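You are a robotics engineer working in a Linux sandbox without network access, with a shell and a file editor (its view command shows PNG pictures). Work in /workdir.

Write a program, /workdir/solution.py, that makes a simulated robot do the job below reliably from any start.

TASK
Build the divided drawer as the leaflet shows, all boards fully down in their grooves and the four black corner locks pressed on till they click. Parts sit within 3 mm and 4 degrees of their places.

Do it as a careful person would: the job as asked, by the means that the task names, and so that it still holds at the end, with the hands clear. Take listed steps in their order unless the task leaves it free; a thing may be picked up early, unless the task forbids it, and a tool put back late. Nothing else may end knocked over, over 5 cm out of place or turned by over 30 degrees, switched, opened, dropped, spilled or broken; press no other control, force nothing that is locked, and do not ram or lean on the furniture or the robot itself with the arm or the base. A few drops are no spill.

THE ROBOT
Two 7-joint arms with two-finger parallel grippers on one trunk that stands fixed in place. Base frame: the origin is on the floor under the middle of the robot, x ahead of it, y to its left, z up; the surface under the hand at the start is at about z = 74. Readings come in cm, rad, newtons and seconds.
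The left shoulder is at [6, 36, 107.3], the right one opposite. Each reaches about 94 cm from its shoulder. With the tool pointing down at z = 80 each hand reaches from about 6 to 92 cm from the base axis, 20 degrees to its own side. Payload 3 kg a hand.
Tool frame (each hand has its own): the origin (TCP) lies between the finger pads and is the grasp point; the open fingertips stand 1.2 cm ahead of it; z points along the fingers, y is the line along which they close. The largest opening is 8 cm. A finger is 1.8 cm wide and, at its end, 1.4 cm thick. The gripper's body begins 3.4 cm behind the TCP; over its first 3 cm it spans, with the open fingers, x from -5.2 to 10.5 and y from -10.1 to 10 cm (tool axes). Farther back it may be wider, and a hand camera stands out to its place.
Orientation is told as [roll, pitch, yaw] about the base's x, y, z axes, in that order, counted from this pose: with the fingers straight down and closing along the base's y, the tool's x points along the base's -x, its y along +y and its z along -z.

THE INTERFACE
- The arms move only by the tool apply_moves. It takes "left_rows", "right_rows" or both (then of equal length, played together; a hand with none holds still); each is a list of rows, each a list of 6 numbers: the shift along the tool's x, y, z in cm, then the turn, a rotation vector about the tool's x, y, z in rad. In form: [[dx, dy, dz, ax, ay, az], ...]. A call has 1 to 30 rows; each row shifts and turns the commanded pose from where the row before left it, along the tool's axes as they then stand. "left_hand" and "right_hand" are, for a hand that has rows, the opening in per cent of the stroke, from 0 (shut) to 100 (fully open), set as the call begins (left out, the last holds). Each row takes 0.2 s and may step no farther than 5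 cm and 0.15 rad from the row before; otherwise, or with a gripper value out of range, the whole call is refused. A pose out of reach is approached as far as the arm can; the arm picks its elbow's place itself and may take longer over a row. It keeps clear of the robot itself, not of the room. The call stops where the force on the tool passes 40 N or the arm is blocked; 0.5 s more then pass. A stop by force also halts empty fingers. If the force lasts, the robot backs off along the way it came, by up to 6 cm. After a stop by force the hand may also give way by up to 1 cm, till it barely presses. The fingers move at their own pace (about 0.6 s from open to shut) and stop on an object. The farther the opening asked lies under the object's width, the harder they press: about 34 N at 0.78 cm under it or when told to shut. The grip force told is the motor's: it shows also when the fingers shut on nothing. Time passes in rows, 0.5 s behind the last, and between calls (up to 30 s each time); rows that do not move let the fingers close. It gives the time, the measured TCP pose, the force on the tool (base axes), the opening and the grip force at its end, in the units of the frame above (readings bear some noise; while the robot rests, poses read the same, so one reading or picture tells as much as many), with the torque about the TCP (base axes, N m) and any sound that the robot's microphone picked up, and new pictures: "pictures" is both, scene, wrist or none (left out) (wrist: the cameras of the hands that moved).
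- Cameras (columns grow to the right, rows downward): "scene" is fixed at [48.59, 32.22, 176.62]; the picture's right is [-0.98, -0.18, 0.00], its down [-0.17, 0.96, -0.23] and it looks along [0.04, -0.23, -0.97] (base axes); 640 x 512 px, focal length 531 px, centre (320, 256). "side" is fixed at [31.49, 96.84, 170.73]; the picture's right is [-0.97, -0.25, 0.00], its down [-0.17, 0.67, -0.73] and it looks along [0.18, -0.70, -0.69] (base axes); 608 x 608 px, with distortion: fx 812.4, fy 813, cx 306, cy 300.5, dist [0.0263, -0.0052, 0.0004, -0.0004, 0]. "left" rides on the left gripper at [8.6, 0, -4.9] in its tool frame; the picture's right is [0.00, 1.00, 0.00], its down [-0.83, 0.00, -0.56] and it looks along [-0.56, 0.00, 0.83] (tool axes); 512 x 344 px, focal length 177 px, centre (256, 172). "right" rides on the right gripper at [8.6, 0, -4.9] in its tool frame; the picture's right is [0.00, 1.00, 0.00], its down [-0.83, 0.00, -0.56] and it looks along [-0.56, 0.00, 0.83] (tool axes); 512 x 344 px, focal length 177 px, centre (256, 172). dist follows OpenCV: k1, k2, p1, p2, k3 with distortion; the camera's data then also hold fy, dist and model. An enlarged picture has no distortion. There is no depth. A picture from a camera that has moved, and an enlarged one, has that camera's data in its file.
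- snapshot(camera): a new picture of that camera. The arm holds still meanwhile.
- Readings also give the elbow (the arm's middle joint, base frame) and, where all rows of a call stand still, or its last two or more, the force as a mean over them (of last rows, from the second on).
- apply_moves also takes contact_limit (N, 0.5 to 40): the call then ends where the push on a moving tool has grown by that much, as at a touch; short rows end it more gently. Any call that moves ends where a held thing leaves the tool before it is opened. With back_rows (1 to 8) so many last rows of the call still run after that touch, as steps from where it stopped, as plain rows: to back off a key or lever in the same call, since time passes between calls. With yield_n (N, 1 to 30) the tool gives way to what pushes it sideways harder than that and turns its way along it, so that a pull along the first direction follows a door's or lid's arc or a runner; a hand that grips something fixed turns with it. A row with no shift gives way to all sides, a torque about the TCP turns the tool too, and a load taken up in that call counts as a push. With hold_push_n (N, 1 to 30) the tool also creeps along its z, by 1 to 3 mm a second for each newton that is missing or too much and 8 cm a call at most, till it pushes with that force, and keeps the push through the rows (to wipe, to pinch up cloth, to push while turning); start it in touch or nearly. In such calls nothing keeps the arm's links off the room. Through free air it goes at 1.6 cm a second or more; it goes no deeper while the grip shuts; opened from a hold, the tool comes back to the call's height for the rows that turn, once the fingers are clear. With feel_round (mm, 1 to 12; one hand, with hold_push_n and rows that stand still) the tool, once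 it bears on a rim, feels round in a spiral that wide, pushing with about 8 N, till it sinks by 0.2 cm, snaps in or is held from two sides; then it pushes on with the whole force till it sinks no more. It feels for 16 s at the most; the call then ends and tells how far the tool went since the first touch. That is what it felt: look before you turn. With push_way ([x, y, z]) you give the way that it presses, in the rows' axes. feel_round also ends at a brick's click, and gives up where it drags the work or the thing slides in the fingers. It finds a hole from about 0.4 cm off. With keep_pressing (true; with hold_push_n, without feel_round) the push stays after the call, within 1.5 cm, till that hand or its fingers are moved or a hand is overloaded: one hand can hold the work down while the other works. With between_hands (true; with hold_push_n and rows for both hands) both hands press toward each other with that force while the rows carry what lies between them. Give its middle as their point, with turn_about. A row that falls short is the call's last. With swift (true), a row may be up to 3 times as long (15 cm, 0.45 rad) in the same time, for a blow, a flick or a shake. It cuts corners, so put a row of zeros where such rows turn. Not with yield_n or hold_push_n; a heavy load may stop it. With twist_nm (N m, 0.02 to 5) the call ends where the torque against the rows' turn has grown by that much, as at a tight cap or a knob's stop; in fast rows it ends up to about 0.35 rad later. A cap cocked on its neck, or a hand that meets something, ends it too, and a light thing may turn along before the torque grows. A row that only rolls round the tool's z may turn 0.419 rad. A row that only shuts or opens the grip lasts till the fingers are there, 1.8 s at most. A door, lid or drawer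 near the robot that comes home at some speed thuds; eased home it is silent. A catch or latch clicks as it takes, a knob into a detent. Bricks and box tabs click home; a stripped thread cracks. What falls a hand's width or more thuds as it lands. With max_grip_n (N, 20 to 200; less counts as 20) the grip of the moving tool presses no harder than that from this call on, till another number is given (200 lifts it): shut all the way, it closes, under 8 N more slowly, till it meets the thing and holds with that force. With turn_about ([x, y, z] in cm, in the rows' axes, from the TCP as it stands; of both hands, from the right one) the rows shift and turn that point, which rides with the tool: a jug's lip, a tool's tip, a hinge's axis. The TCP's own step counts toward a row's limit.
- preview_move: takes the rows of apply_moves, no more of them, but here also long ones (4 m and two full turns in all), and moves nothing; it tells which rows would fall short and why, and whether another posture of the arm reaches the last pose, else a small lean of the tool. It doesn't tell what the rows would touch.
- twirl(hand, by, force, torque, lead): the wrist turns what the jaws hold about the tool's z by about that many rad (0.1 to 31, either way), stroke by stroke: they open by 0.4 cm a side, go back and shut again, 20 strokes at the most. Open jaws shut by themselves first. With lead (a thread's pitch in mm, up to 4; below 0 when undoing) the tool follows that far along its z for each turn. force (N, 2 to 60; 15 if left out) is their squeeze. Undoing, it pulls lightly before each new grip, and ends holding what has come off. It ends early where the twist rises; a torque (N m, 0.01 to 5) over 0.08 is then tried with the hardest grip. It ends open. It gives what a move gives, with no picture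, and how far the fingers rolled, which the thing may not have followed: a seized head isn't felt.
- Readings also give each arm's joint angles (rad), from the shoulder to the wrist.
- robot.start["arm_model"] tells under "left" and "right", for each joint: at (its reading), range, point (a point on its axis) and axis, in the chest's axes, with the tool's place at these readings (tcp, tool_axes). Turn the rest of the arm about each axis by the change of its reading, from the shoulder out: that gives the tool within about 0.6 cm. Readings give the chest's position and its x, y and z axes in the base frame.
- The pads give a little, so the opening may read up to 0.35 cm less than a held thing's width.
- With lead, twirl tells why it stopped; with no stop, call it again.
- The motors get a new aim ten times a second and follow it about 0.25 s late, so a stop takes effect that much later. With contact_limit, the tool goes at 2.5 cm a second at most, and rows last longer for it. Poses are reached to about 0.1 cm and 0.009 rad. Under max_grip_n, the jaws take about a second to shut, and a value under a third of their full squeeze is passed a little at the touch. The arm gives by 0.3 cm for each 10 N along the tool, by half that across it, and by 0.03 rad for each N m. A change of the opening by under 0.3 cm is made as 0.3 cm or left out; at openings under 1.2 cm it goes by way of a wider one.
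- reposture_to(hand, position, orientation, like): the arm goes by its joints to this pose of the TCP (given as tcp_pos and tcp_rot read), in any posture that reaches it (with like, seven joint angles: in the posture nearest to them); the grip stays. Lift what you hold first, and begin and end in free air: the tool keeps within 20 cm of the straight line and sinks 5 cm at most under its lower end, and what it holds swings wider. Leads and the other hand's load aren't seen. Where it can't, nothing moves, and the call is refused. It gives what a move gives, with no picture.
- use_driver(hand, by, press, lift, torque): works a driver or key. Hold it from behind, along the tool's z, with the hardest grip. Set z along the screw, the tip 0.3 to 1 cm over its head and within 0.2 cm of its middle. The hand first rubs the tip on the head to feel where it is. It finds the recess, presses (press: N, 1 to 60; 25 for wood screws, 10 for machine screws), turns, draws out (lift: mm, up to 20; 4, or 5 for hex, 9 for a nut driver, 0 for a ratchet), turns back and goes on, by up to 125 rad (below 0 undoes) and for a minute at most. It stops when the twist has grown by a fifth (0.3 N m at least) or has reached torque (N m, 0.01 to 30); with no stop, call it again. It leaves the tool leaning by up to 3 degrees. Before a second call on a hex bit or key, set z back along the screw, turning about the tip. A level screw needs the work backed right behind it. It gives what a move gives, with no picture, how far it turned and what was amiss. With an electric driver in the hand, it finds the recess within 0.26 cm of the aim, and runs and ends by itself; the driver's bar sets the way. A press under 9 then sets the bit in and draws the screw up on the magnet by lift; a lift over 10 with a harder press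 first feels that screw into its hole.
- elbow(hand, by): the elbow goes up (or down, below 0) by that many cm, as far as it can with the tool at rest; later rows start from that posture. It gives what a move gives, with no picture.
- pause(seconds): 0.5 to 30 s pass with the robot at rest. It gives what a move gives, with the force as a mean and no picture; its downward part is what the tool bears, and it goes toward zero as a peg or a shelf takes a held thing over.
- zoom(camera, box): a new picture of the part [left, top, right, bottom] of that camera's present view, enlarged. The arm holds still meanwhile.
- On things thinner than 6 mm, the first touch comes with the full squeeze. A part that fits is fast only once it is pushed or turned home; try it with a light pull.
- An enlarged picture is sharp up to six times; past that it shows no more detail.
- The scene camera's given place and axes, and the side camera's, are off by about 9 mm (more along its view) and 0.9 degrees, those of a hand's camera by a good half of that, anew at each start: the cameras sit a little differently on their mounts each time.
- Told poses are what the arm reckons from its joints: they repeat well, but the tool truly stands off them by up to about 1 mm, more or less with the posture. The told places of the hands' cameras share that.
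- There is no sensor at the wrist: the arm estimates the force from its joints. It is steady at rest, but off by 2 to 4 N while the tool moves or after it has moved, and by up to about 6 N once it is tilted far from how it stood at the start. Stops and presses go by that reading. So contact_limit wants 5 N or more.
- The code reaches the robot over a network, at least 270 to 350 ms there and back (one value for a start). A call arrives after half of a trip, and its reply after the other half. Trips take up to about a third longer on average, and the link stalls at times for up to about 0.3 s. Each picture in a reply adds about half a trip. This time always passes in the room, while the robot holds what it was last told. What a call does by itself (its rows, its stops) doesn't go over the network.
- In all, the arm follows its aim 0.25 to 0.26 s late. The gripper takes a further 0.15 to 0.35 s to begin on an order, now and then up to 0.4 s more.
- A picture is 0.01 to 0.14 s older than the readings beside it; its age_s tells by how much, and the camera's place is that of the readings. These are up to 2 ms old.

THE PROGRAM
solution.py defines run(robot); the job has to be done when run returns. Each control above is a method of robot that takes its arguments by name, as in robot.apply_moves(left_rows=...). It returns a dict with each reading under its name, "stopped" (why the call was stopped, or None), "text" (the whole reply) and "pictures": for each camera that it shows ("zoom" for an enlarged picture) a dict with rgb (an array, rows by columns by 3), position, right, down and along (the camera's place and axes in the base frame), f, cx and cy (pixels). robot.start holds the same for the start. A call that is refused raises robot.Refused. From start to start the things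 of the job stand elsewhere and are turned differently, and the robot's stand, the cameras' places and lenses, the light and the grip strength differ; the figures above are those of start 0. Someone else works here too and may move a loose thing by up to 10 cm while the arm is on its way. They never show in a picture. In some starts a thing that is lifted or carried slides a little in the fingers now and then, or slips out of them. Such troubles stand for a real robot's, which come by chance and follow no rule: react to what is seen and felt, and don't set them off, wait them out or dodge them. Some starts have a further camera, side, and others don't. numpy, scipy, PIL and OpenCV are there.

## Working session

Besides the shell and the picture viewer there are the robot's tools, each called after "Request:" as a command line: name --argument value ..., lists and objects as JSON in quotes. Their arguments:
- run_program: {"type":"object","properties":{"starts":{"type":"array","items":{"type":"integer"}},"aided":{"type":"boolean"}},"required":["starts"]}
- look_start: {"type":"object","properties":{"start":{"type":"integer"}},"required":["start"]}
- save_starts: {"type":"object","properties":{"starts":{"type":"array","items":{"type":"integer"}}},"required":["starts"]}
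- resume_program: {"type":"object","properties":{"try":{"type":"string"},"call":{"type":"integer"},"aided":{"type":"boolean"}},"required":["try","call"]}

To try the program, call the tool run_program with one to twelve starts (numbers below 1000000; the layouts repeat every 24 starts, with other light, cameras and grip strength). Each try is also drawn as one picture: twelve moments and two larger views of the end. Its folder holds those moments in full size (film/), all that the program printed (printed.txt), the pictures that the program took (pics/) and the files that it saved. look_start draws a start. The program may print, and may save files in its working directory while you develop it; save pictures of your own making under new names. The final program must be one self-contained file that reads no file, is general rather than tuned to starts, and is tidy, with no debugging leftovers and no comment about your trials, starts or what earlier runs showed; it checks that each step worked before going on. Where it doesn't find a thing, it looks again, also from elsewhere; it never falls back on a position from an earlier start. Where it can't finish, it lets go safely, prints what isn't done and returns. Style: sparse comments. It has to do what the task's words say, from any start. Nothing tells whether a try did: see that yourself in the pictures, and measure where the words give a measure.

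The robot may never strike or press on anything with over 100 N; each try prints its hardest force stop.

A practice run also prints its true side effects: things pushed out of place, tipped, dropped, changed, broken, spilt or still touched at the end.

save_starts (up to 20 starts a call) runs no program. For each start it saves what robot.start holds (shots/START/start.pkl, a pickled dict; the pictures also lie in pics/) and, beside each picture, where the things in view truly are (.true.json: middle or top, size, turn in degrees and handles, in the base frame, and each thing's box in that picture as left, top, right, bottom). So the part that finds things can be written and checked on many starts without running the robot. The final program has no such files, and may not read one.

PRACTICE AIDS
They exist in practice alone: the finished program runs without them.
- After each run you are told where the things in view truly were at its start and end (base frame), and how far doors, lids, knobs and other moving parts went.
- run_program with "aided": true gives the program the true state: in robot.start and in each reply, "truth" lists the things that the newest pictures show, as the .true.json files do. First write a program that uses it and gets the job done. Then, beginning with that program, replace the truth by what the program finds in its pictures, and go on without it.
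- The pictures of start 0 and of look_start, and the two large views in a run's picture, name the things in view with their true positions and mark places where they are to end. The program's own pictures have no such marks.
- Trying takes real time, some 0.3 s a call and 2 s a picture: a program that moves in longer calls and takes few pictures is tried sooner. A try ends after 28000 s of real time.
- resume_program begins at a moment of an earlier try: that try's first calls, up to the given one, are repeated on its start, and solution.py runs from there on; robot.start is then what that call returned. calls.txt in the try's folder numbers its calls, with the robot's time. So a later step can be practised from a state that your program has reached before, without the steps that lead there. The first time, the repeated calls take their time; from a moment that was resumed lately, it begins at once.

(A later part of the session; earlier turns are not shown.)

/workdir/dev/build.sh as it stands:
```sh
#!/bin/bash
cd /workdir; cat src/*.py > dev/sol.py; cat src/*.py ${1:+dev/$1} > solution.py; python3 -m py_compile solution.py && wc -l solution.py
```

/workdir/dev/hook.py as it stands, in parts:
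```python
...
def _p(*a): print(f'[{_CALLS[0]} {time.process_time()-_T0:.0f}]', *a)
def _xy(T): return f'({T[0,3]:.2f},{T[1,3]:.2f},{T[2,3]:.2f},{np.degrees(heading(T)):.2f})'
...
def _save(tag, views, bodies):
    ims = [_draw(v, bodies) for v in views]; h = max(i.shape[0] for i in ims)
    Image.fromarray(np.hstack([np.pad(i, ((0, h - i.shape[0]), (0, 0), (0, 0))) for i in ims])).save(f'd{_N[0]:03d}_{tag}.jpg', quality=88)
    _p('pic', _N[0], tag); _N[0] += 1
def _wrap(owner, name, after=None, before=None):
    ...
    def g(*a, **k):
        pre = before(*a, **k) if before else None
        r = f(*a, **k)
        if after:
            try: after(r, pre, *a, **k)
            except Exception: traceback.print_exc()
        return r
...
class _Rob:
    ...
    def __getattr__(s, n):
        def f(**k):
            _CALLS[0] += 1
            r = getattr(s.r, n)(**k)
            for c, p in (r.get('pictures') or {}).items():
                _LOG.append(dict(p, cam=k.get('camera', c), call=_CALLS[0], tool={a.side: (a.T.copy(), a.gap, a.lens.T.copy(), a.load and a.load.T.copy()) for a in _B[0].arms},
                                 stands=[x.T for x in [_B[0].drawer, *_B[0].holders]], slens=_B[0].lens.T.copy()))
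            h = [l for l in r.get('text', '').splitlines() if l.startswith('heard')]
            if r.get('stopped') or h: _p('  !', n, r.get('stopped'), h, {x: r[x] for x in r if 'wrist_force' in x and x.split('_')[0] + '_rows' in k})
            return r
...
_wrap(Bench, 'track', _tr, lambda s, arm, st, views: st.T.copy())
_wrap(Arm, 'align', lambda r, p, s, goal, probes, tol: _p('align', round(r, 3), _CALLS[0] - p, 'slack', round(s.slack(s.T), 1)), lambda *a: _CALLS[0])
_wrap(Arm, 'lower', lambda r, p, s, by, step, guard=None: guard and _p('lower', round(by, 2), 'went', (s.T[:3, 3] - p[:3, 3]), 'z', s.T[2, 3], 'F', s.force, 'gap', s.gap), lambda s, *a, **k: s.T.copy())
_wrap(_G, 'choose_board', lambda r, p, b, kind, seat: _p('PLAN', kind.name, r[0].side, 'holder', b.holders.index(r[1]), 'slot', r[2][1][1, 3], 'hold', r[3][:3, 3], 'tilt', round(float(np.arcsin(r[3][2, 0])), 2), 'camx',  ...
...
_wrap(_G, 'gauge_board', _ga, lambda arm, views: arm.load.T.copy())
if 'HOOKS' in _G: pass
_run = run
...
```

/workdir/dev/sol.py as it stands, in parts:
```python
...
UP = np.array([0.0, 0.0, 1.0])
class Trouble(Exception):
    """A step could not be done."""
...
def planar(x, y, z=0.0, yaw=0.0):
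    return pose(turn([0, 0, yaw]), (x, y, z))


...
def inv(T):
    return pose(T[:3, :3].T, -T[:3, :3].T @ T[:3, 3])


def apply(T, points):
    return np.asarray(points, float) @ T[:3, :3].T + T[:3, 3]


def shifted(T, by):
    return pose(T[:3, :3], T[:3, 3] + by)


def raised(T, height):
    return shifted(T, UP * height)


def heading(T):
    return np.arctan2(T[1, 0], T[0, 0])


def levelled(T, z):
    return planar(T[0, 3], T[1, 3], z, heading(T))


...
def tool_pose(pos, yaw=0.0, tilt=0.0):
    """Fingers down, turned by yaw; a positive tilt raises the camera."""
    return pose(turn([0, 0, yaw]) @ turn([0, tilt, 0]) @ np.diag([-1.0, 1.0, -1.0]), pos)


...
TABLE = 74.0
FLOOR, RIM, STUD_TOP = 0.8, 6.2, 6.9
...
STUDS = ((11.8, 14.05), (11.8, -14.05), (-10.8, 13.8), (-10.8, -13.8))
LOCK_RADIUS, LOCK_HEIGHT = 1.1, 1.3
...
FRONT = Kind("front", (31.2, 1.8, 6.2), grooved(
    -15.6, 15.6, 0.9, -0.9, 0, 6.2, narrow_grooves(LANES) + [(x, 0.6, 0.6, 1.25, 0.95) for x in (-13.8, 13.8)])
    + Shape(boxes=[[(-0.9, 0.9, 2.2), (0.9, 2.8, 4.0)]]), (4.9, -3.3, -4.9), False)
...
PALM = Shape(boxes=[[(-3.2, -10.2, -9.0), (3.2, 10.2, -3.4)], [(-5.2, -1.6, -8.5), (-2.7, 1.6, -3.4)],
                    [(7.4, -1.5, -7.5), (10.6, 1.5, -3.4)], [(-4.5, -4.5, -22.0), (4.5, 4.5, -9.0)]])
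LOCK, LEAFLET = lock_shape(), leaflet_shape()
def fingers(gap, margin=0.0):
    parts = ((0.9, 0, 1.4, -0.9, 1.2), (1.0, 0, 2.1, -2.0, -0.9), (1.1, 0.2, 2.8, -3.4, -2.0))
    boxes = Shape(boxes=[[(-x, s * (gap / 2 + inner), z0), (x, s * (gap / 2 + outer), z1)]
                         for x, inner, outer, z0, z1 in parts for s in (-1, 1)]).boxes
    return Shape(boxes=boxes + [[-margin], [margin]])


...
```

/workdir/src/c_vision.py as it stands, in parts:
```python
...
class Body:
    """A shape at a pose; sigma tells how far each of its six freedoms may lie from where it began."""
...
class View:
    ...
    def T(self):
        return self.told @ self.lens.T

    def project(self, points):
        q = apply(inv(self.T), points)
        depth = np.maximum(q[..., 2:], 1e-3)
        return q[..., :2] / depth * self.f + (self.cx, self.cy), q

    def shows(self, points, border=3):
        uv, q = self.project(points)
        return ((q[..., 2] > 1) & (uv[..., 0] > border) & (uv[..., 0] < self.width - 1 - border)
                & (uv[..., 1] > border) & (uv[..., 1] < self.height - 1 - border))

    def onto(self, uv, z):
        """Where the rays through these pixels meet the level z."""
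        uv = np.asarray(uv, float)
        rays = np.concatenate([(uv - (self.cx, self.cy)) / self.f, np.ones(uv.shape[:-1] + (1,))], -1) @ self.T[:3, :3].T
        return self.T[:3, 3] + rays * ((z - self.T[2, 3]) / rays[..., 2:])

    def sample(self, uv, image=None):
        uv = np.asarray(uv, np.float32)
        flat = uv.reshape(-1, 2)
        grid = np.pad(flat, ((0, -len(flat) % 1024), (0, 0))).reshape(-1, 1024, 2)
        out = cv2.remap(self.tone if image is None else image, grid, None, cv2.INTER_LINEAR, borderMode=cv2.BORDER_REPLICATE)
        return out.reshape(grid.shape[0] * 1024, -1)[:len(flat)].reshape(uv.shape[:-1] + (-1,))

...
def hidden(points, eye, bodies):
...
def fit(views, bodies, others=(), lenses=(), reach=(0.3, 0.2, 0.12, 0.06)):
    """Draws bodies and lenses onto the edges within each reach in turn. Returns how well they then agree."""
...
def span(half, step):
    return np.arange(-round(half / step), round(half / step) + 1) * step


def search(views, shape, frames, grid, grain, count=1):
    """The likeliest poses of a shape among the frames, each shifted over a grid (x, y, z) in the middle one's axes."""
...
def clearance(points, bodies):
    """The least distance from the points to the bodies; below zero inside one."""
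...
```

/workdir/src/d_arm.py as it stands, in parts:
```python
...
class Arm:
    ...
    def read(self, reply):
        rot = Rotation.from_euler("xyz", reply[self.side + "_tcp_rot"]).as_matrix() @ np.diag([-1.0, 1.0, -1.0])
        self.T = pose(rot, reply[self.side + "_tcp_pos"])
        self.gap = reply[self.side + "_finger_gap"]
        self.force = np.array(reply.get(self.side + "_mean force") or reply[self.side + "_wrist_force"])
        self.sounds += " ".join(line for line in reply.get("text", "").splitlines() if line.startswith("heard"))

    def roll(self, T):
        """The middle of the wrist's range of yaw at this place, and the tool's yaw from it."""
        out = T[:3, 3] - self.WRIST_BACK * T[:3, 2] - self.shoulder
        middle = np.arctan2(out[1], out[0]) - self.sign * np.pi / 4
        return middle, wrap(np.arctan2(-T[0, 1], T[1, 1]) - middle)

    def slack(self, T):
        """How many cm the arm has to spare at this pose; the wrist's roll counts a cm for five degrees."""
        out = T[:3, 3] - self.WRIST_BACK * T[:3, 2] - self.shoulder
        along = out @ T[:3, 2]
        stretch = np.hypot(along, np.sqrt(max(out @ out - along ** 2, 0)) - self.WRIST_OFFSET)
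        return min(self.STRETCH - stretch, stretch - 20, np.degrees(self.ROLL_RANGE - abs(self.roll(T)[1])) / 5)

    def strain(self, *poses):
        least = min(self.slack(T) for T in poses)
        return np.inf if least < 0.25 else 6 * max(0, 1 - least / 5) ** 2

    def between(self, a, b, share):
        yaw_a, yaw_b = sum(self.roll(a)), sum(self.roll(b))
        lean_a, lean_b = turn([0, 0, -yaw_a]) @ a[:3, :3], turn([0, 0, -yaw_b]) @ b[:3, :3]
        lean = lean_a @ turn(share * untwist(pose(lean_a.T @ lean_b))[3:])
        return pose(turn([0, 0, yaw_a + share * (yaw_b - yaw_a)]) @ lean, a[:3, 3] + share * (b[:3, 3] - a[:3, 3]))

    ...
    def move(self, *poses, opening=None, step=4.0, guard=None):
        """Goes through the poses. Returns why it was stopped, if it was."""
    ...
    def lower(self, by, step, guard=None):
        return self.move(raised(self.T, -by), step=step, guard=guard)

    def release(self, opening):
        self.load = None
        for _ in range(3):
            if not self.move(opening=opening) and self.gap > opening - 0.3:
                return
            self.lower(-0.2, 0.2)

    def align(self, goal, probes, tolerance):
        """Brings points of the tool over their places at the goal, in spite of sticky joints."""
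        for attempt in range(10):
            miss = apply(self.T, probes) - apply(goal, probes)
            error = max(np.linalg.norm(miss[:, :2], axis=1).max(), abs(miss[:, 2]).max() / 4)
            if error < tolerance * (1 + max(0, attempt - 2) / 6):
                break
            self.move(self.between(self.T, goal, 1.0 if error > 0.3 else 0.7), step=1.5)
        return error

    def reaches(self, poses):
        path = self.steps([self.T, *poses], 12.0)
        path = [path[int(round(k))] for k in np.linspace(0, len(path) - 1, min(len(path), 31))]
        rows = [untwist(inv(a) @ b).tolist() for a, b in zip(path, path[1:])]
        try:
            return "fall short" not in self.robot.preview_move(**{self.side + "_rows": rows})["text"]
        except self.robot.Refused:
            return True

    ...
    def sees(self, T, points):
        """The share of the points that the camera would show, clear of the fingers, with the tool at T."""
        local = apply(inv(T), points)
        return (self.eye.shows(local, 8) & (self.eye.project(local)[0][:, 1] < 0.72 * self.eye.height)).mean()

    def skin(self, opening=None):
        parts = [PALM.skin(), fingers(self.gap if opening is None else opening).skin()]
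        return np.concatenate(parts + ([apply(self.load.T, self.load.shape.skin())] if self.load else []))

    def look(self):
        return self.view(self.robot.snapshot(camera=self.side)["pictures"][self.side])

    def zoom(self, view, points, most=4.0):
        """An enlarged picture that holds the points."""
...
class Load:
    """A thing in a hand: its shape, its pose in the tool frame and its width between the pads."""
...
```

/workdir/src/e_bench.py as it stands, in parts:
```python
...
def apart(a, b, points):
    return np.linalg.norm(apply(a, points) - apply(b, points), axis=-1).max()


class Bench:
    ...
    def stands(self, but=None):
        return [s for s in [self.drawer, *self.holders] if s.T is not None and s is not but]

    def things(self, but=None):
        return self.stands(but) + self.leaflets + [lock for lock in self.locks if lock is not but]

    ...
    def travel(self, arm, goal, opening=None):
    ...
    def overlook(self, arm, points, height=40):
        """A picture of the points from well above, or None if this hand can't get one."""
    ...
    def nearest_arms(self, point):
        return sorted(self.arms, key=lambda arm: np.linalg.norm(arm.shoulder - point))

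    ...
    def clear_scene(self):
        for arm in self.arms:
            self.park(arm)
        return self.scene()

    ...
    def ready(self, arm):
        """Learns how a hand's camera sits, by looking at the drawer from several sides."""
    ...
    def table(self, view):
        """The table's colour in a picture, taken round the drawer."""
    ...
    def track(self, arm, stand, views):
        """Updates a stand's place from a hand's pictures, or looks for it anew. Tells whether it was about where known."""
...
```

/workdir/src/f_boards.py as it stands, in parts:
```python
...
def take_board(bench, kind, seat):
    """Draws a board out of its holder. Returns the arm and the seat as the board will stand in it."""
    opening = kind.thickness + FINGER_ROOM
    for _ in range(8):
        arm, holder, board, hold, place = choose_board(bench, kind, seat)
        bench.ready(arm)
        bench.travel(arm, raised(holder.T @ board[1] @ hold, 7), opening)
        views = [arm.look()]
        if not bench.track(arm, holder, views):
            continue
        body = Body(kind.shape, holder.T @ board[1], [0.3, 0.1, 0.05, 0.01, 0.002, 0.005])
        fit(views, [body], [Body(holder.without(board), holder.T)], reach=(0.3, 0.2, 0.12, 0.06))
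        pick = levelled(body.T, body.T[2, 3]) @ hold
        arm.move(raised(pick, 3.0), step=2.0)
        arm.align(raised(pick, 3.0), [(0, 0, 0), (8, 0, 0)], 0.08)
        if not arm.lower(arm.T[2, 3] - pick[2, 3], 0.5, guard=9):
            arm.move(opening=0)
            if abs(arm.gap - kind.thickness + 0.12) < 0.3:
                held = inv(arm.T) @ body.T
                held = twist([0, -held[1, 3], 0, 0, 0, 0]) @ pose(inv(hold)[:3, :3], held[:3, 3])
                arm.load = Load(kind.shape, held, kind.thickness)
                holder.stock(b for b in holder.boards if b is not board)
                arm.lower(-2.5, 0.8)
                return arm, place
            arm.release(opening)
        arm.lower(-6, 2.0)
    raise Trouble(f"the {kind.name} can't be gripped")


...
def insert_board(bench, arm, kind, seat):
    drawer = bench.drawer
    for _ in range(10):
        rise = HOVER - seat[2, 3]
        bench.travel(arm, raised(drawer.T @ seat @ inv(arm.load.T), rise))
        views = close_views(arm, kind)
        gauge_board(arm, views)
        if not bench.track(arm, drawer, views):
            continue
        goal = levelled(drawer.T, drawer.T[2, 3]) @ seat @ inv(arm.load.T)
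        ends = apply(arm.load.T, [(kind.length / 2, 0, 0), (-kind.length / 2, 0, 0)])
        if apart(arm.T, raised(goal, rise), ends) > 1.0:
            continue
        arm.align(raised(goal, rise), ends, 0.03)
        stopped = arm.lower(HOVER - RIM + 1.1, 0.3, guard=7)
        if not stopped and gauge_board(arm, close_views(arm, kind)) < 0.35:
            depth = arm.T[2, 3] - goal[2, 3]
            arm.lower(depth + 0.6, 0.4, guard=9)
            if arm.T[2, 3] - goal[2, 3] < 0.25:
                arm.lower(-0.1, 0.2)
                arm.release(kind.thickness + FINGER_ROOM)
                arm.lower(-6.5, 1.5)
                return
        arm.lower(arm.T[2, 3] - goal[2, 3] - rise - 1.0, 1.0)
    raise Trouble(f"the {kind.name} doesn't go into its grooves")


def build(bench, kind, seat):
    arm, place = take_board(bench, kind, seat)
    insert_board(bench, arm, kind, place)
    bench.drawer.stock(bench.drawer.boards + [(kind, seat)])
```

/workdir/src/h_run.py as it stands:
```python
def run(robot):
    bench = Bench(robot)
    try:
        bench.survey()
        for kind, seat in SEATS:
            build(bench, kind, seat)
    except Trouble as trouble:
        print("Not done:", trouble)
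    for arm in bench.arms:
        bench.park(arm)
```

View /workdir/pics/a.png

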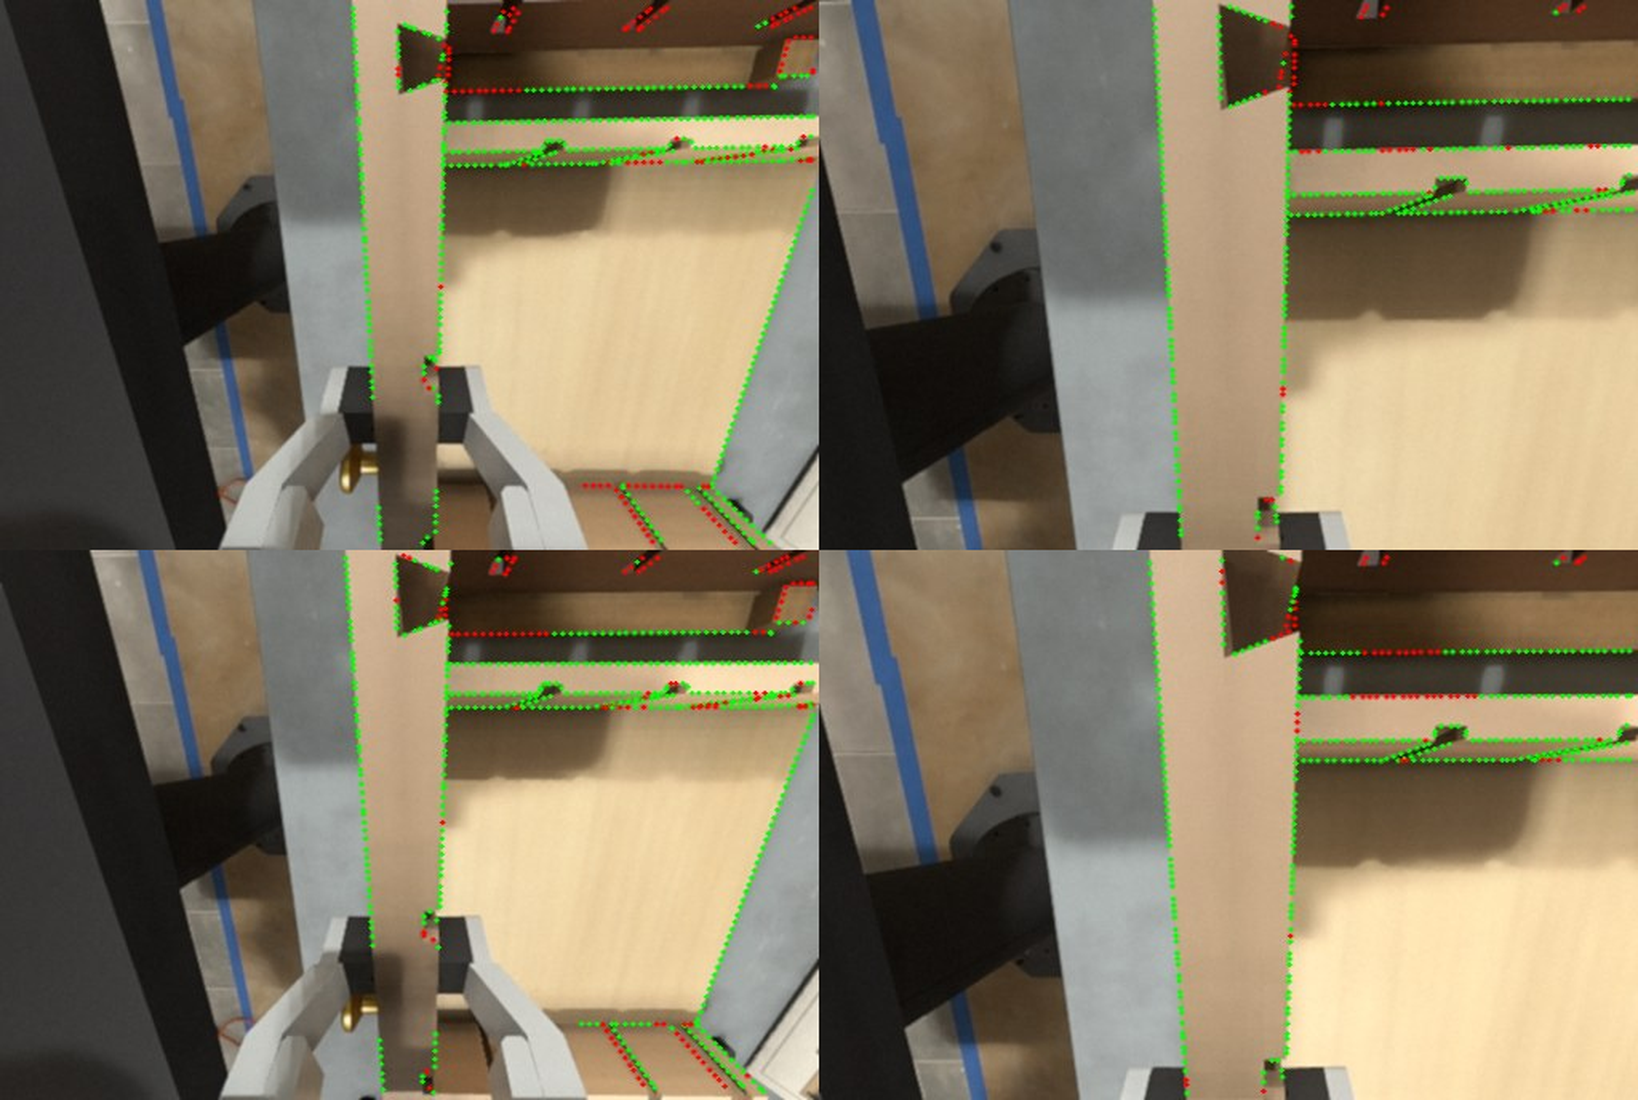

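```bash
cd /workdir; python3 - <<'E'
s=open('src/d_arm.py').read()
i=s.index('    def align('); j=s.index('    def reaches(')
s=s[:i]+'''    def align(self, goal, held, length, tolerance):
        """Brings a thing that rides with the tool to its place in spite of sticky joints, within (along, across)."""
        ends = [(length / 2, 0, 0), (-length / 2, 0, 0)]
        for attempt in range(10):
            miss = abs(apply(inv(goal @ held) @ self.T @ held, ends) - ends).max(0)
            error = (miss / (*tolerance, 0.25)).max()
            if error < 1 + max(0, attempt - 3) / 6:
                break
            self.move(self.between(self.T, goal, 1.0 if miss.max() > 0.3 else 0.7), step=1.5)
        return error

'''+s[j:]
open('src/d_arm.py','w').write(s)
s=open('src/f_boards.py').read()
s=s.replace("arm.align(raised(pick, 3.0), [(0, 0, 0), (8, 0, 0)], 0.08)","arm.align(raised(pick, 3.0), np.eye(4), 16, (0.15, 0.1))")
s=s.replace('''        ends = apply(arm.load.T, [(kind.length / 2, 0, 0), (-kind.length / 2, 0, 0)])
        if apart(arm.T, raised(goal, rise), ends) > 1.0:
            continue
        arm.align(raised(goal, rise), ends, 0.03)
''','''        ends = apply(arm.load.T, [(kind.length / 2, 0, 0), (-kind.length / 2, 0, 0)])
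        if apart(arm.T, raised(goal, rise), ends) > 1.0:
            continue
        # The dovetails only guide the front from outside.
        lead = -0.13 * drawer.T[:3, 0] * (kind is FRONT)
        arm.align(shifted(raised(goal, rise), lead), arm.load.T, kind.length, (0.03, 0.08))
''')
s=s.replace('''            arm.lower(depth + 0.6, 0.4, guard=9)
''','''            arm.move(shifted(arm.T, -0.7 * lead - UP), shifted(arm.T, -0.7 * lead - (depth + 0.6) * UP), step=0.4, guard=9)
''')
open('src/f_boards.py','w').write(s)
s=open('dev/hook.py').read()
s=s.replace("_wrap(Arm, 'align', lambda r, p, s, goal, probes, tol: _p('align', round(r, 3), _CALLS[0] - p, 'slack', round(s.slack(s.T), 1)), lambda *a: _CALLS[0])",
'''_AL = [None]
def _miss(s):
    goal, held, L, lst = _AL[0]; e = apply(inv(goal @ held) @ s.T @ held, [(L / 2, 0, 0), (-L / 2, 0, 0)]) - [(L / 2, 0, 0), (-L / 2, 0, 0)]
    lst.append('%d/%d,%d' % tuple(np.rint(100 * np.array([e[0, 0], e[0, 1], e[1, 1]]))))
def _a0(s, goal, held, L, tol): _AL[0] = (goal, held, L, []); _miss(s)
def _a1(r, p, s, *a): _p('align', round(r, 2), ' '.join(_AL[0][3]), 'slack', round(s.slack(s.T), 1)); _AL[0] = None
_wrap(Arm, 'align', _a1, _a0)
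def _mv(r, p, s, *a, **k):
    if _AL[0]: _miss(s)
    if k.get('guard'): _p('guarded', round(a[-1][2, 3] - p[2, 3], 2), 'went', (s.T[:3, 3] - p[:3, 3]), 'z', s.T[2, 3], 'F', s.force, 'gap', s.gap, 'STOP' if r else '')
_wrap(Arm, 'move', _mv, lambda s, *a, **k: s.T.copy())''')
s=s.replace("_wrap(Arm, 'lower',","0 and _wrap(Arm, 'lower',")
s=s.replace("if r.get('stopped') or h: _p(","if (r.get('stopped') and 'as was asked' not in r['stopped']) or h: _p(")
open('dev/hook.py','w').write(s)
E
dev/build.sh hook.py
```

```text
1157 solution.py
```

Request:
run_program --starts '[0]' --aided true

```text
start 0: the program ran to its end; ended at 373 s after 164 calls; force stops 0; side effects: none; picture: runs/013_start0/film.png
truly, at the start (base frame, cm): drawer front middle [51.5, 36.0, 77.6], turned 180.0 degrees; drawer back middle [51.5, 30.4, 77.2], turned 180.0 degrees; long divider middle [51.5, 26.7, 76.8], turned 0.0 degrees; long divider middle [51.5, 23.3, 76.8], turned 0.0 degrees; long divider middle [51.3, -15.5, 76.8], turned 6.0 degrees; short divider middle [51.7, -19.0, 76.8], turned 6.0 degrees; short divider middle [52.0, -22.5, 76.8], turned 6.0 degrees; short divider middle [52.4, -25.9, 76.8], turned 6.0 degrees; corner lock middle [35.9, -21.5, 74.6], turned 112.0 degrees; corner lock middle [69.2, -13.1, 74.6], turned 16.0 degrees; corner lock middle [60.4, -32.3, 74.6], turned -37.0 degrees; corner lock middle [71.3, -28.9, 74.6], turned -132.0 degrees; wide board holder middle [51.5, 29.2, 74.9], turned -90.0 degrees; narrow board holder middle [51.9, -20.7, 74.9], turned -84.0 degrees; blue valve middle [63.0, -38.5, 76.7], turned -90.0 degrees; drawer base middle [53.3, 3.6, 77.4], turned -90.0 degrees
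truly, at the end (base frame, cm): drawer front middle [39.5, 3.5, 77.1], turned -90.0 degrees; drawer back middle [64.4, 3.5, 77.5], turned -90.0 degrees; long divider middle [58.3, 3.5, 77.1], turned 90.0 degrees; long divider middle [52.7, 3.5, 77.1], turned 90.0 degrees; long divider middle [47.1, 3.5, 77.1], turned 90.0 degrees; short divider middle [52.7, -3.1, 77.1], turned 0.0 degrees; short divider middle [52.7, 3.5, 77.1], turned 0.0 degrees; short divider middle [52.6, 10.0, 77.1], turned 0.0 degrees; corner lock middle [35.9, -21.5, 74.6], turned 112.0 degrees; corner lock middle [69.2, -13.1, 74.6], turned 16.0 degrees; corner lock middle [60.4, -32.3, 74.6], turned -37.0 degrees; corner lock middle [71.3, -28.9, 74.6], turned -132.0 degrees
9
[109 44] guarded -4.9 went [ 0.05 -0.02 -4.26] z 78.97 F [-1.  -0.2 -0.9] gap 0.59 STOP
[112 44] PLAN short divider left holder 1 slot 1.75 hold [ 2.8 -0.   4. ] tilt 0.33 camx 1 slack 10.3 14.4
[114 44] track holder True [ 0.009 -0.004  0.005  0.001  0.     0.001] 1.13
[114 44] pic 14 track
[115 44] align 0.54 6/3,5 slack 10.7
[116 44] guarded -3.0 went [ 0.02 -0.05 -2.98] z 78.59 F [-0.5   0.63  0.41] gap 1.9 
[121 44] gauge 0.161 [ 0.05   0.041  0.055 -0.001 -0.007  0.001] 0.7 gap 0.59
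[121 44] track drawer True [-0.05  -0.015 -0.042 -0.     0.001 -0.001] 1.04
[121 44] pic 15 track
[122 44] align 0.67 13/17,-5 2/5,5 slack 14.3
[123 44] guarded -2.3 went [-0.01 -0.01 -2.22] z 83.19 F [-0.99  0.66  0.06] gap 0.59 
[125 45] gauge 0.078 [-0.041 -0.019  0.019  0.    -0.001  0.004] 0.72 gap 0.59
[126 45] guarded -5.04 went [ 0.02 -0.04 -4.23] z 78.96 F [-0.7  1.2  0.1] gap 0.59 STOP
[129 45] PLAN short divider left holder 1 slot -1.75 hold [ 2.8 -0.   4. ] tilt 0.33 camx 1 slack 7.3 13.3
[131 45] track holder True [-0.002 -0.054  0.018 -0.    -0.001  0.001] 1.15
[131 45] pic 16 track
[132 45] align 0.36 3/-4,-1 slack 7.7
[133 45] guarded -3.02 went [ 0.   -0.03 -3.01] z 78.61 F [0.12 0.87 0.14] gap 1.9 
[138 45] gauge 0.16 [-0.029  0.051  0.042 -0.001 -0.005  0.005] 0.7 gap 0.59
[138 45] track drawer True [ 0.022  0.018 -0.003 -0.    -0.001 -0.   ] 1.01
[138 46] pic 17 track
[138 46] align 0.45 0/0,0 slack 13.2
[139 46] guarded -2.3 went [ 0.07 -0.02 -2.27] z 83.18 F [-0.79  0.15  0.45] gap 0.59 
[141 46] gauge 0.039 [ 0.    -0.014  0.035 -0.     0.     0.   ] 0.72 gap 0.59
[142 46] guarded -5.03 went [-0.03  0.04 -4.24] z 78.94 F [-0.5  1.3  1.5] gap 0.59 STOP
[145 46] PLAN short divider left holder 1 slot -5.25 hold [ 2.8 -0.   4. ] tilt 0.33 camx 1 slack 4.3 12.1
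[147 46] track holder True [-0.028  0.026 -0.001 -0.001 -0.001 -0.001] 1.12
[147 46] pic 18 track
[148 46] align 0.46 -7/-2,4 slack 4.7
[149 46] guarded -2.97 went [ 0.1   0.   -2.89] z 78.67 F [-1.01  1.32  0.27] gap 1.9 
[154 46] gauge 0.15 [ 0.042  0.078  0.042 -0.001 -0.003  0.003] 0.66 gap 0.59
[154 47] track drawer True [0.063 0.001 0.054 0.    0.    0.001] 1.01
[154 47] pic 19 track
[155 47] align 0.8 0/13,2 2/0,6 slack 12.0
[156 47] guarded -2.3 went [ 0.01 -0.02 -2.28] z 83.26 F [-0.04  0.61  0.28] gap 0.59 
[158 47] gauge 0.085 [-0.001 -0.055  0.042  0.    -0.003  0.002] 0.71 gap 0.59
[159 47] guarded -4.97 went [ 0.01 -0.04 -4.29] z 78.97 F [-1.5  0.6  2.4] gap 0.59 STOP
[164 47] END
```

```bash
cd /workdir; grep -v "pic " runs/013_start0/printed.txt | sed -n 7,50p | cut -c1-200
```

```text
[14 38] PLAN front left holder 0 slot 5.85 hold [ 4.9 -0.   5.6] tilt 0.33 camx 1 slack 6.1 20.5
[16 38] track holder True [ 0.181 -0.01   0.043 -0.    -0.001 -0.   ] 1.02
[17 38] align 0.39 -2/-4,0 slack 6.1
[18 38] guarded -2.97 went [ 0.03 -0.03 -2.96] z 80.15 F [-0.31  0.3   0.27] gap 3.14 
[23 39] gauge 0.398 [ 0.159 -0.    -0.134  0.    -0.018  0.003] 0.68 gap 1.79
[23 39] track drawer True [ 0.029  0.055  0.145 -0.002 -0.002  0.002] 1.03
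[26 39] align 0.75 15/-1,20 -2/8,-13 -2/-8,-4 0/2,6 slack 19.7
[27 39] guarded -2.3 went [ 0.04 -0.07 -2.23] z 84.97 F [ 0.27  0.64 -2.49] gap 1.79 
[29 39] gauge 0.14 [ 0.005 -0.009  0.073  0.     0.005  0.   ] 0.68 gap 1.79
[30 39] guarded -5.76 went [ 0.09  0.1  -5.33] z 79.64 F [ 0.  -0.2 -3.1] gap 1.79 STOP
[33 39] PLAN back left holder 0 slot 1.15 hold [ 4.9 -0.   4.8] tilt 0.33 camx 1 slack 7.3 12.7
[35 39] track holder True [-0.014  0.036  0.009 -0.002 -0.001 -0.002] 1.06
[36 39] align 0.95 2/8,10 slack 7.3
[37 39] guarded -2.97 went [-0.01  0.   -2.99] z 79.35 F [-0.37  0.88  0.8 ] gap 2.49 
[42 40] gauge 0.117 [ 0.073 -0.016  0.029  0.    -0.004  0.004] 0.65 gap 1.2
[42 40] track drawer True [ 0.059 -0.157 -0.048 -0.002 -0.001 -0.001] 1.04
[45 40] align 0.36 15/8,12 9/-4,0 7/17,-6 1/-1,1 slack 12.8
[46 40] guarded -2.3 went [ 0.02 -0.01 -2.28] z 84.03 F [-0.07  0.38 -2.33] gap 1.2 
[48 40] gauge 0.039 [-0.011  0.025 -0.02  -0.     0.    -0.001] 0.66 gap 1.2
[49 40] guarded -4.99 went [-0.02  0.03 -4.39] z 79.64 F [-0.4 -0.2 -0.8] gap 1.2 STOP
[52 40] PLAN long divider left holder 1 slot 5.25 hold [ 4.7 -0.   4. ] tilt 0.33 camx 1 slack 12.0 25.5
[54 40] track holder True [-0.126  0.085  0.057 -0.002 -0.001 -0.001] 1.08
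[55 40] align 0.47 0/-1,5 slack 12.7
[56 40] guarded -3.0 went [-0.01  0.05 -3.  ] z 78.57 F [0.15 0.53 0.28] gap 1.9 
[61 41] gauge 0.144 [ 0.13   0.009 -0.019 -0.001  0.002  0.002] 0.62 gap 0.59
[61 41] track drawer True [-0.015  0.096 -0.017  0.     0.001 -0.002] 1.1
[68 41] align 1.18 6/2,-15 3/-2,3 3/-2,3 -5/-2,3 -5/-2,3 -5/4,-12 10/0,-2 -2/9,7 slack 25.1
[69 41] guarded -2.3 went [ 0.04  0.01 -2.31] z 83.22 F [ 0.57  0.31 -1.53] gap 0.59 
[71 41] gauge 0.116 [ 0.085 -0.014 -0.037 -0.    -0.003  0.002] 0.63 gap 0.59
[72 41] guarded -4.92 went [ 0.05 -0.05 -4.27] z 78.95 F [ 0.   1.3 -0.8] gap 0.59 STOP
[75 41] PLAN long divider left holder 0 slot -5.95 hold [ 4.7 -0.   4. ] tilt 0.15 camx 1 slack 8.8 24.3
[77 42] track holder True [-0.069 -0.006 -0.058  0.     0.     0.001] 1.02
[78 42] align 0.49 -1/-5,-5 slack 8.8
[79 42] guarded -2.99 went [ 0.01 -0.01 -2.96] z 78.57 F [0.54 0.94 0.51] gap 1.9 
[84 42] gauge 0.121 [ 0.097  0.039  0.009 -0.001 -0.001  0.002] 0.61 gap 0.59
[84 42] track drawer True [ 0.04  -0.036 -0.036  0.001  0.003  0.002] 1.07
[86 42] align 0.79 7/6,5 8/7,6 1/-5,-6 slack 24.7
[87 42] guarded -2.3 went [-0.08 -0.02 -2.23] z 83.21 F [-0.83 -0.04 -1.08] gap 0.59 
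[89 43] gauge 0.084 [ 0.012 -0.061  0.032 -0.001  0.     0.001] 0.63 gap 0.59
[90 43] guarded -4.93 went [ 0.    0.   -4.35] z 78.86 F [-0.8  0.2  0.4] gap 0.59 STOP
[93 43] PLAN long divider left holder 0 slot -2.55 hold [ 4.7 -0.   4. ] tilt 0.33 camx 1 slack 8.2 17.5
[95 43] track holder True [ 0.05  -0.016  0.053 -0.001 -0.001  0.003] 1.08
[96 43] align 0.33 -5/2,-2 slack 8.2
[97 43] guarded -2.97 went [ 0.02 -0.03 -2.91] z 78.62 F [-0.14  0.91 -0.15] gap 1.9 
```

```bash
cd /workdir; cat > src/g_locks.py <<'E'
# ---------------------------------------------------------------- locks

LOCK_OPENING = 3.8
LOCK_TILTS = (0.2, 0.35, 0.5, 0.6, 0.7)


def table_like(colour):
    """Tells for colours, given as shares of the table's, whether they may be the table in light or shade."""
    bright = colour.mean(-1)
    return (np.ptp(colour, axis=-1) < 0.22 * bright + 0.03) & (bright > 0.3) & (bright < 1.45)


def dark_spots(bench, view, centre, half):
    """Places on the table that may be locks, the likeliest first."""
    axis = span(half, 0.25)
    grid = np.stack(np.meshgrid(centre[0] + axis, centre[1] + axis, [TABLE + 0.65], indexing="ij"), -1)[:, :, 0]
    colour = view.sample(view.project(grid)[0], view.rgb) / bench.table(view)
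    shown = view.shows(grid, 1)
    bright, plain = np.float32(colour.mean(-1)), np.float32(table_like(colour) & shown)
    radius = np.hypot(*np.meshgrid(span(2.75, 0.25), span(2.75, 0.25)))
    core, ring = (np.float32(k / k.sum()) for k in (radius < 1.0, (radius > 1.7) & (radius < 2.7)))
    around = cv2.filter2D(plain, -1, ring)
    darkness = 1 - cv2.filter2D(bright, -1, core) * around / (cv2.filter2D(bright * plain, -1, ring) + 1e-3)
    tint = cv2.filter2D(np.float32(np.ptp(colour, axis=-1)), -1, core)
    score = shown * (around > 0.35) * (tint < 0.13) * darkness * np.sqrt(np.maximum(around, 0))
    peaks = (score >= ndimage.maximum_filter(score, 13)) & (score > 0.2)
    spots = grid[peaks][np.argsort(-score[peaks])]
    return spots[~hidden(spots, view.T[:3, 3], bench.stands() + bench.leaflets + bench.locked + view.blockers)]


def fit_lock(bench, views, place, within):
    """Fits a lock that stands near a place. Returns how sure that is, and the lock."""
    T = search(views[-1:], LOCK, [planar(*place)], (span(within, 0.15), span(within, 0.15), [0]), 0.15)[0]
    lock = Body(LOCK, T, [0.5, 0.5, 0.02, 0.002, 0.002, 0.002])
    score = fit(views, [lock], bench.stands(), reach=(0.3, 0.2, 0.15, 0.1))
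    inside = apply(lock.T, [(x, y, 0.65) for x in span(0.6, 0.3) for y in span(0.6, 0.3)])
    colour = np.median(views[-1].sample(views[-1].project(inside)[0], views[-1].rgb), axis=0) / bench.table(views[0])
    lock.sigma = None
    return score * (colour.mean() < 0.7) * (np.ptp(colour) < 0.15), lock


def find_locks(bench):
    """Finds the locks that still lie about. Returns the pictures that were taken."""
    wanted, centre = len(STUDS) - len(bench.locked), bench.drawer.T[:3, 3]
    bench.locks, tried, pictures = [], [], [bench.clear_scene()]
    round_about = [apply(bench.drawer.T, (x, y, 0)) for y in (-28, 0, 28) for x in (-14, 16)]
    arm = view = None
    while len(bench.locks) < wanted:
        for spot in dark_spots(bench, pictures[-1], centre, 60)[:8]:
            if len(bench.locks) == wanted or any(np.linalg.norm(spot - t) < 1.8 for t in tried):
                continue
            if view is None or arm.sees(arm.T, [spot]) < 1 or hidden(spot[None], view.T[:3, 3], bench.stands() + bench.leaflets)[0] \
                    or np.linalg.norm(view.T[:2, 3] - spot[:2]) > 32:
                arm = bench.nearest_arms(spot)[0]
                bench.ready(arm)
                view = bench.overlook(arm, spot[None], 38)
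                if view is None:
                    continue
                pictures.append(view)
            tried.append(spot)
            score, lock = fit_lock(bench, [view, arm.zoom(view, spot, 5.0)], (*spot[:2], TABLE), 1.5)
            if score > 0.45 * arm.quality and all(apart(lock.T, other.T, (0, 0, 0)) > 2 for other in bench.locks):
                bench.locks.append(lock)
        if len(bench.locks) == wanted or not round_about:
            break
        place = round_about.pop(0)
        arm = bench.nearest_arms(place)[0]
        bench.ready(arm)
        view = bench.overlook(arm, place[None], 38)
        pictures += [view] if view else []
    if not bench.locks:
        raise Trouble("a lock isn't to be seen")
    return pictures


def clutter(bench, pictures, centre):
    """Points low over the table round a place that no picture shows to be free."""
    points = np.array(list(itertools.product(centre[0] + span(15, 1), centre[1] + span(15, 1), TABLE + np.array([1.0, 3.0, 5.0]))))
    free, seen = np.zeros((2, len(points)), bool)
    for view in pictures:
        uv = view.project(points)[0]
        known = view.shows(points) & ~hidden(view.onto(uv, TABLE + 0.05), view.T[:3, 3], bench.things() + view.blockers)
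        colour = view.sample(uv, cv2.blur(view.rgb, (3, 3))) / bench.table(view)
        free |= known & (np.ptp(colour, axis=1) < 0.3 * colour.mean(1) + 0.05)
        seen |= known
    return points[seen & ~free]


def lock_hold(yaw, tilt):
    """The tool in a lock's frame, with the fingertips just clear of what the lock stands on."""
    T = tool_pose((0, 0, 0.75), yaw, tilt)
    return shifted(T, -T[:3, 2] * (1.2 * np.cos(tilt) + 0.9 * abs(np.sin(tilt)) - 0.58) / np.cos(tilt))


def easiest_hold(bench, arm, place, tilt, lock=None, litter=(), sight=None):
    """The best way for a hand to stand at a lock's place at this tilt, as (cost, tool pose)."""
    options = []
    for yaw in np.arange(36) * np.pi / 18:
        T = planar(*place) @ lock_hold(yaw, tilt)
        cost = arm.strain(T, raised(T, 6)) + 0.1 * abs(arm.roll(T)[1])
        options.append((cost + (0 if sight is None else 2 - 2 * arm.sees(raised(T, 1.5), sight)), T))
    best, hand = (np.inf, None), fingers(LOCK_OPENING)
    for cost, T in sorted(options, key=lambda option: option[0]):
        if cost >= best[0]:
            break
        room = clearance(apply(T, PALM.skin()), bench.things(lock))
        room = min(room, 0.3 + clearance(apply(T, hand.skin()), bench.things(lock if sight is None else bench.drawer)))
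        cost += 3 * max(0, 1.2 - room) if room > 0.35 else np.inf
        if len(litter):
            cost += 2 * max(0, 1.5 - clearance(litter, [Body(PALM + hand, T)]))
        if cost < best[0]:
            best = cost, T
    return best


def free_spots(bench, pictures):
    """Bare places of the table near the drawer."""
    spots = []
    for x, y in itertools.product(span(20, 2), span(22, 2)):
        patch = apply(bench.drawer.T, [(x + dx, y + dy, 0.05) for dx in span(2.5, 1.25) for dy in span(2.5, 1.25)])
        if clearance(patch + UP * 0.3, bench.things()) > 0.3 and any(
                view.shows(patch).all() and not hidden(patch, view.T[:3, 3], bench.things() + view.blockers).any()
                and table_like(view.sample(view.project(patch)[0], view.rgb) / bench.table(view)).all() for view in pictures):
            spots.append(np.r_[patch[:, :2].mean(0), TABLE])
    return spots


def stud_hold(bench, arm, stud, tilt):
    sight = apply(bench.drawer.T, [(x, y, RIM) for x in span(11, 2.75) for y in span(14, 3.5) if np.hypot(x - stud[0], y - stud[1]) < 16])
    return easiest_hold(bench, arm, apply(bench.drawer.T, (*stud, RIM)), tilt, sight=sight)


def plan_lock(bench, pictures, studs):
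    """Chooses (arm, lock, grasp, stud or None, put). With no stud the lock is set down for the other hand."""
    ways = list(itertools.product(bench.arms, LOCK_TILTS))
    litter = {lock: clutter(bench, pictures, lock.T[:3, 3]) for lock in bench.locks}
    grasps = {(way, lock): easiest_hold(bench, way[0], lock.T[:3, 3], way[1], lock, litter[lock]) for way in ways for lock in bench.locks}
    puts = {(way, stud): stud_hold(bench, *way[:1], stud, way[1]) for way in ways for stud in studs}

    def effort(way):
        return 2 * way[1] + 0.5 * way[0].parked + (way[0].quality is None)

    for stud in sorted(studs, key=lambda s: -min(puts[way, s][0] for way in ways)):
        cost, way, lock = min(((grasps[way, lock][0] + puts[way, stud][0] + effort(way), way, lock)
                               for way in ways for lock in bench.locks), key=lambda plan: plan[0])
        if cost < 14:
            return way[0], lock, grasps[way, lock][1], stud, puts[way, stud][1]
        relays = []
        second = min(ways, key=lambda way: puts[way, stud][0] + effort(way))
        for spot in sorted(free_spots(bench, pictures), key=lambda p: max(np.linalg.norm(a.shoulder - p) for a in bench.arms))[:6]:
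            onward = puts[second, stud][0] + easiest_hold(bench, second[0], spot, second[1])[0]
            for first in ways:
                fetch, source = min(((grasps[first, lock][0], lock) for lock in bench.locks), key=lambda g: g[0])
                if np.isfinite(fetch + onward):
                    down, T = easiest_hold(bench, first[0], spot, first[1], source)
                    relays.append((fetch + down + onward + effort(first) + 3, first, source, T))
        relay = min(relays, key=lambda plan: plan[0], default=(np.inf,))
        if relay[0] < cost:
            return relay[1][0], relay[2], grasps[relay[1], relay[2]][1], None, relay[3]
        if np.isfinite(cost):
            return way[0], lock, grasps[way, lock][1], stud, puts[way, stud][1]
    raise Trouble("no hand can bring a lock to its stud")


def take_lock(bench, arm, lock, grasp):
    """Picks a lock up, if it still lies where it was seen."""
    bench.ready(arm)
    bench.travel(arm, raised(grasp, 6), LOCK_OPENING)
    view = arm.look()
    score, found = fit_lock(bench, [view, arm.zoom(view, lock.T[:3, 3] + 0.6 * UP, 2.5)], lock.T[:3, 3], 1.2)
    if score < 0.45 * arm.quality:
        return False
    grasp = shifted(grasp, found.T[:3, 3] - lock.T[:3, 3])
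    arm.move(raised(grasp, 2.2), step=1.5)
    arm.align(raised(grasp, 2.2), np.eye(4), 0, (0.06, 0.1))
    if not arm.lower(arm.T[2, 3] - grasp[2, 3], 0.4, guard=8):
        held = inv(arm.T) @ planar(*found.T[:3, 3], sum(arm.roll(arm.T)))
        arm.move(opening=0)
        if abs(arm.gap - 2 * LOCK_RADIUS + 0.15) < 0.3:
            arm.load = Load(LOCK, shifted(held, (0, -held[1, 3], 0)), 2 * LOCK_RADIUS - 0.15)
            bench.locks.remove(lock)
            arm.lower(-2, 1.0)
            return True
        arm.release(LOCK_OPENING)
    arm.lower(-6, 2.0)
    return False


def set_down(bench, arm, put):
    bench.travel(arm, raised(put, 2.5))
    arm.lower(3.0, 0.4, guard=7)
    bench.locks.append(Body(LOCK, levelled(arm.T @ arm.load.T, TABLE)))
    arm.release(LOCK_OPENING)
    arm.lower(-6, 2.0)


def press_lock(bench, arm, stud, put):
    drawer = bench.drawer
    yaw = heading(put @ arm.load.T) - heading(drawer.T)
    rise = STUD_TOP - RIM + 0.7
    for _ in range(8):
        seat = planar(*stud, RIM, yaw)
        bench.travel(arm, raised(drawer.T @ seat @ inv(arm.load.T), rise))
        view = arm.look()
        views = [view, arm.zoom(view, apply(drawer.T, (*stud, RIM + 1)), 2.0)]
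        if not bench.track(arm, drawer, views):
            continue
        goal = levelled(drawer.T, drawer.T[2, 3]) @ seat @ inv(arm.load.T)
        arm.align(raised(goal, rise), arm.load.T, 0, (0.05, 0.05))
        arm.sounds = ""
        arm.lower(rise + 0.2, 0.25, guard=8)
        for _ in range(6):
            if "snap" in arm.sounds or arm.force[2] > 30 or arm.lower(0.25, 0.15, guard=30):
                break
        arm.lower(-0.03 * max(arm.force[2], 0), 0.3)
        if "snap" in arm.sounds:
            arm.release(LOCK_OPENING)
            arm.lower(-5, 1.5)
            bench.locked.append(Body(LOCK, drawer.T @ seat))
            return
        arm.lower(arm.T[2, 3] - goal[2, 3] - rise, 0.5)
    raise Trouble("a lock doesn't click onto its stud")


def fit_locks(bench):
    studs, pictures = list(STUDS), find_locks(bench)
    for _ in range(20):
        if not studs:
            return
        if not bench.locks:
            pictures = find_locks(bench)
        arm, lock, grasp, stud, put = plan_lock(bench, pictures, studs)
        if not take_lock(bench, arm, lock, grasp):
            pictures = find_locks(bench)
        elif stud is None:
            set_down(bench, arm, put)
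        else:
            press_lock(bench, arm, stud, put)
            studs.remove(stud)
    raise Trouble("the locks can't be picked up")


E
python3 - <<'E'
s=open('/workdir/src/h_run.py').read()
s=s.replace("            build(bench, kind, seat)\n","            build(bench, kind, seat)\n        fit_locks(bench)\n")
open('/workdir/src/h_run.py','w').write(s)
s=open('/workdir/dev/hook.py').read()
s=s.replace("if 'HOOKS' in _G: pass","""def _fl(r, p, b, views, place, within):
    _p('fit_lock', np.array(place), round(r[0], 2), _xy(r[1].T)); _save('lock', views, [r[1]])
_wrap(_G, 'fit_lock', _fl)
_wrap(_G, 'dark_spots', lambda r, p, *a: _p('spots', r[:8, :2].round(1).tolist()))
_wrap(_G, 'plan_lock', lambda r, p, *a: _p('PLAN lock', r[0].side, _xy(r[1].T), 'grasp', _xy(r[2]), 'tilt', round(float(np.arcsin(-np.linalg.norm(r[2][:2, 2]))), 2), 'stud', r[3], _xy(r[4]), 'slack', round(r[0].slack(r[2]), 1), round(r[0].slack(r[4]), 1)))""")
open('/workdir/dev/hook.py','w').write(s)
E
dev/build.sh hook.py
```

```text
1404 solution.py
```

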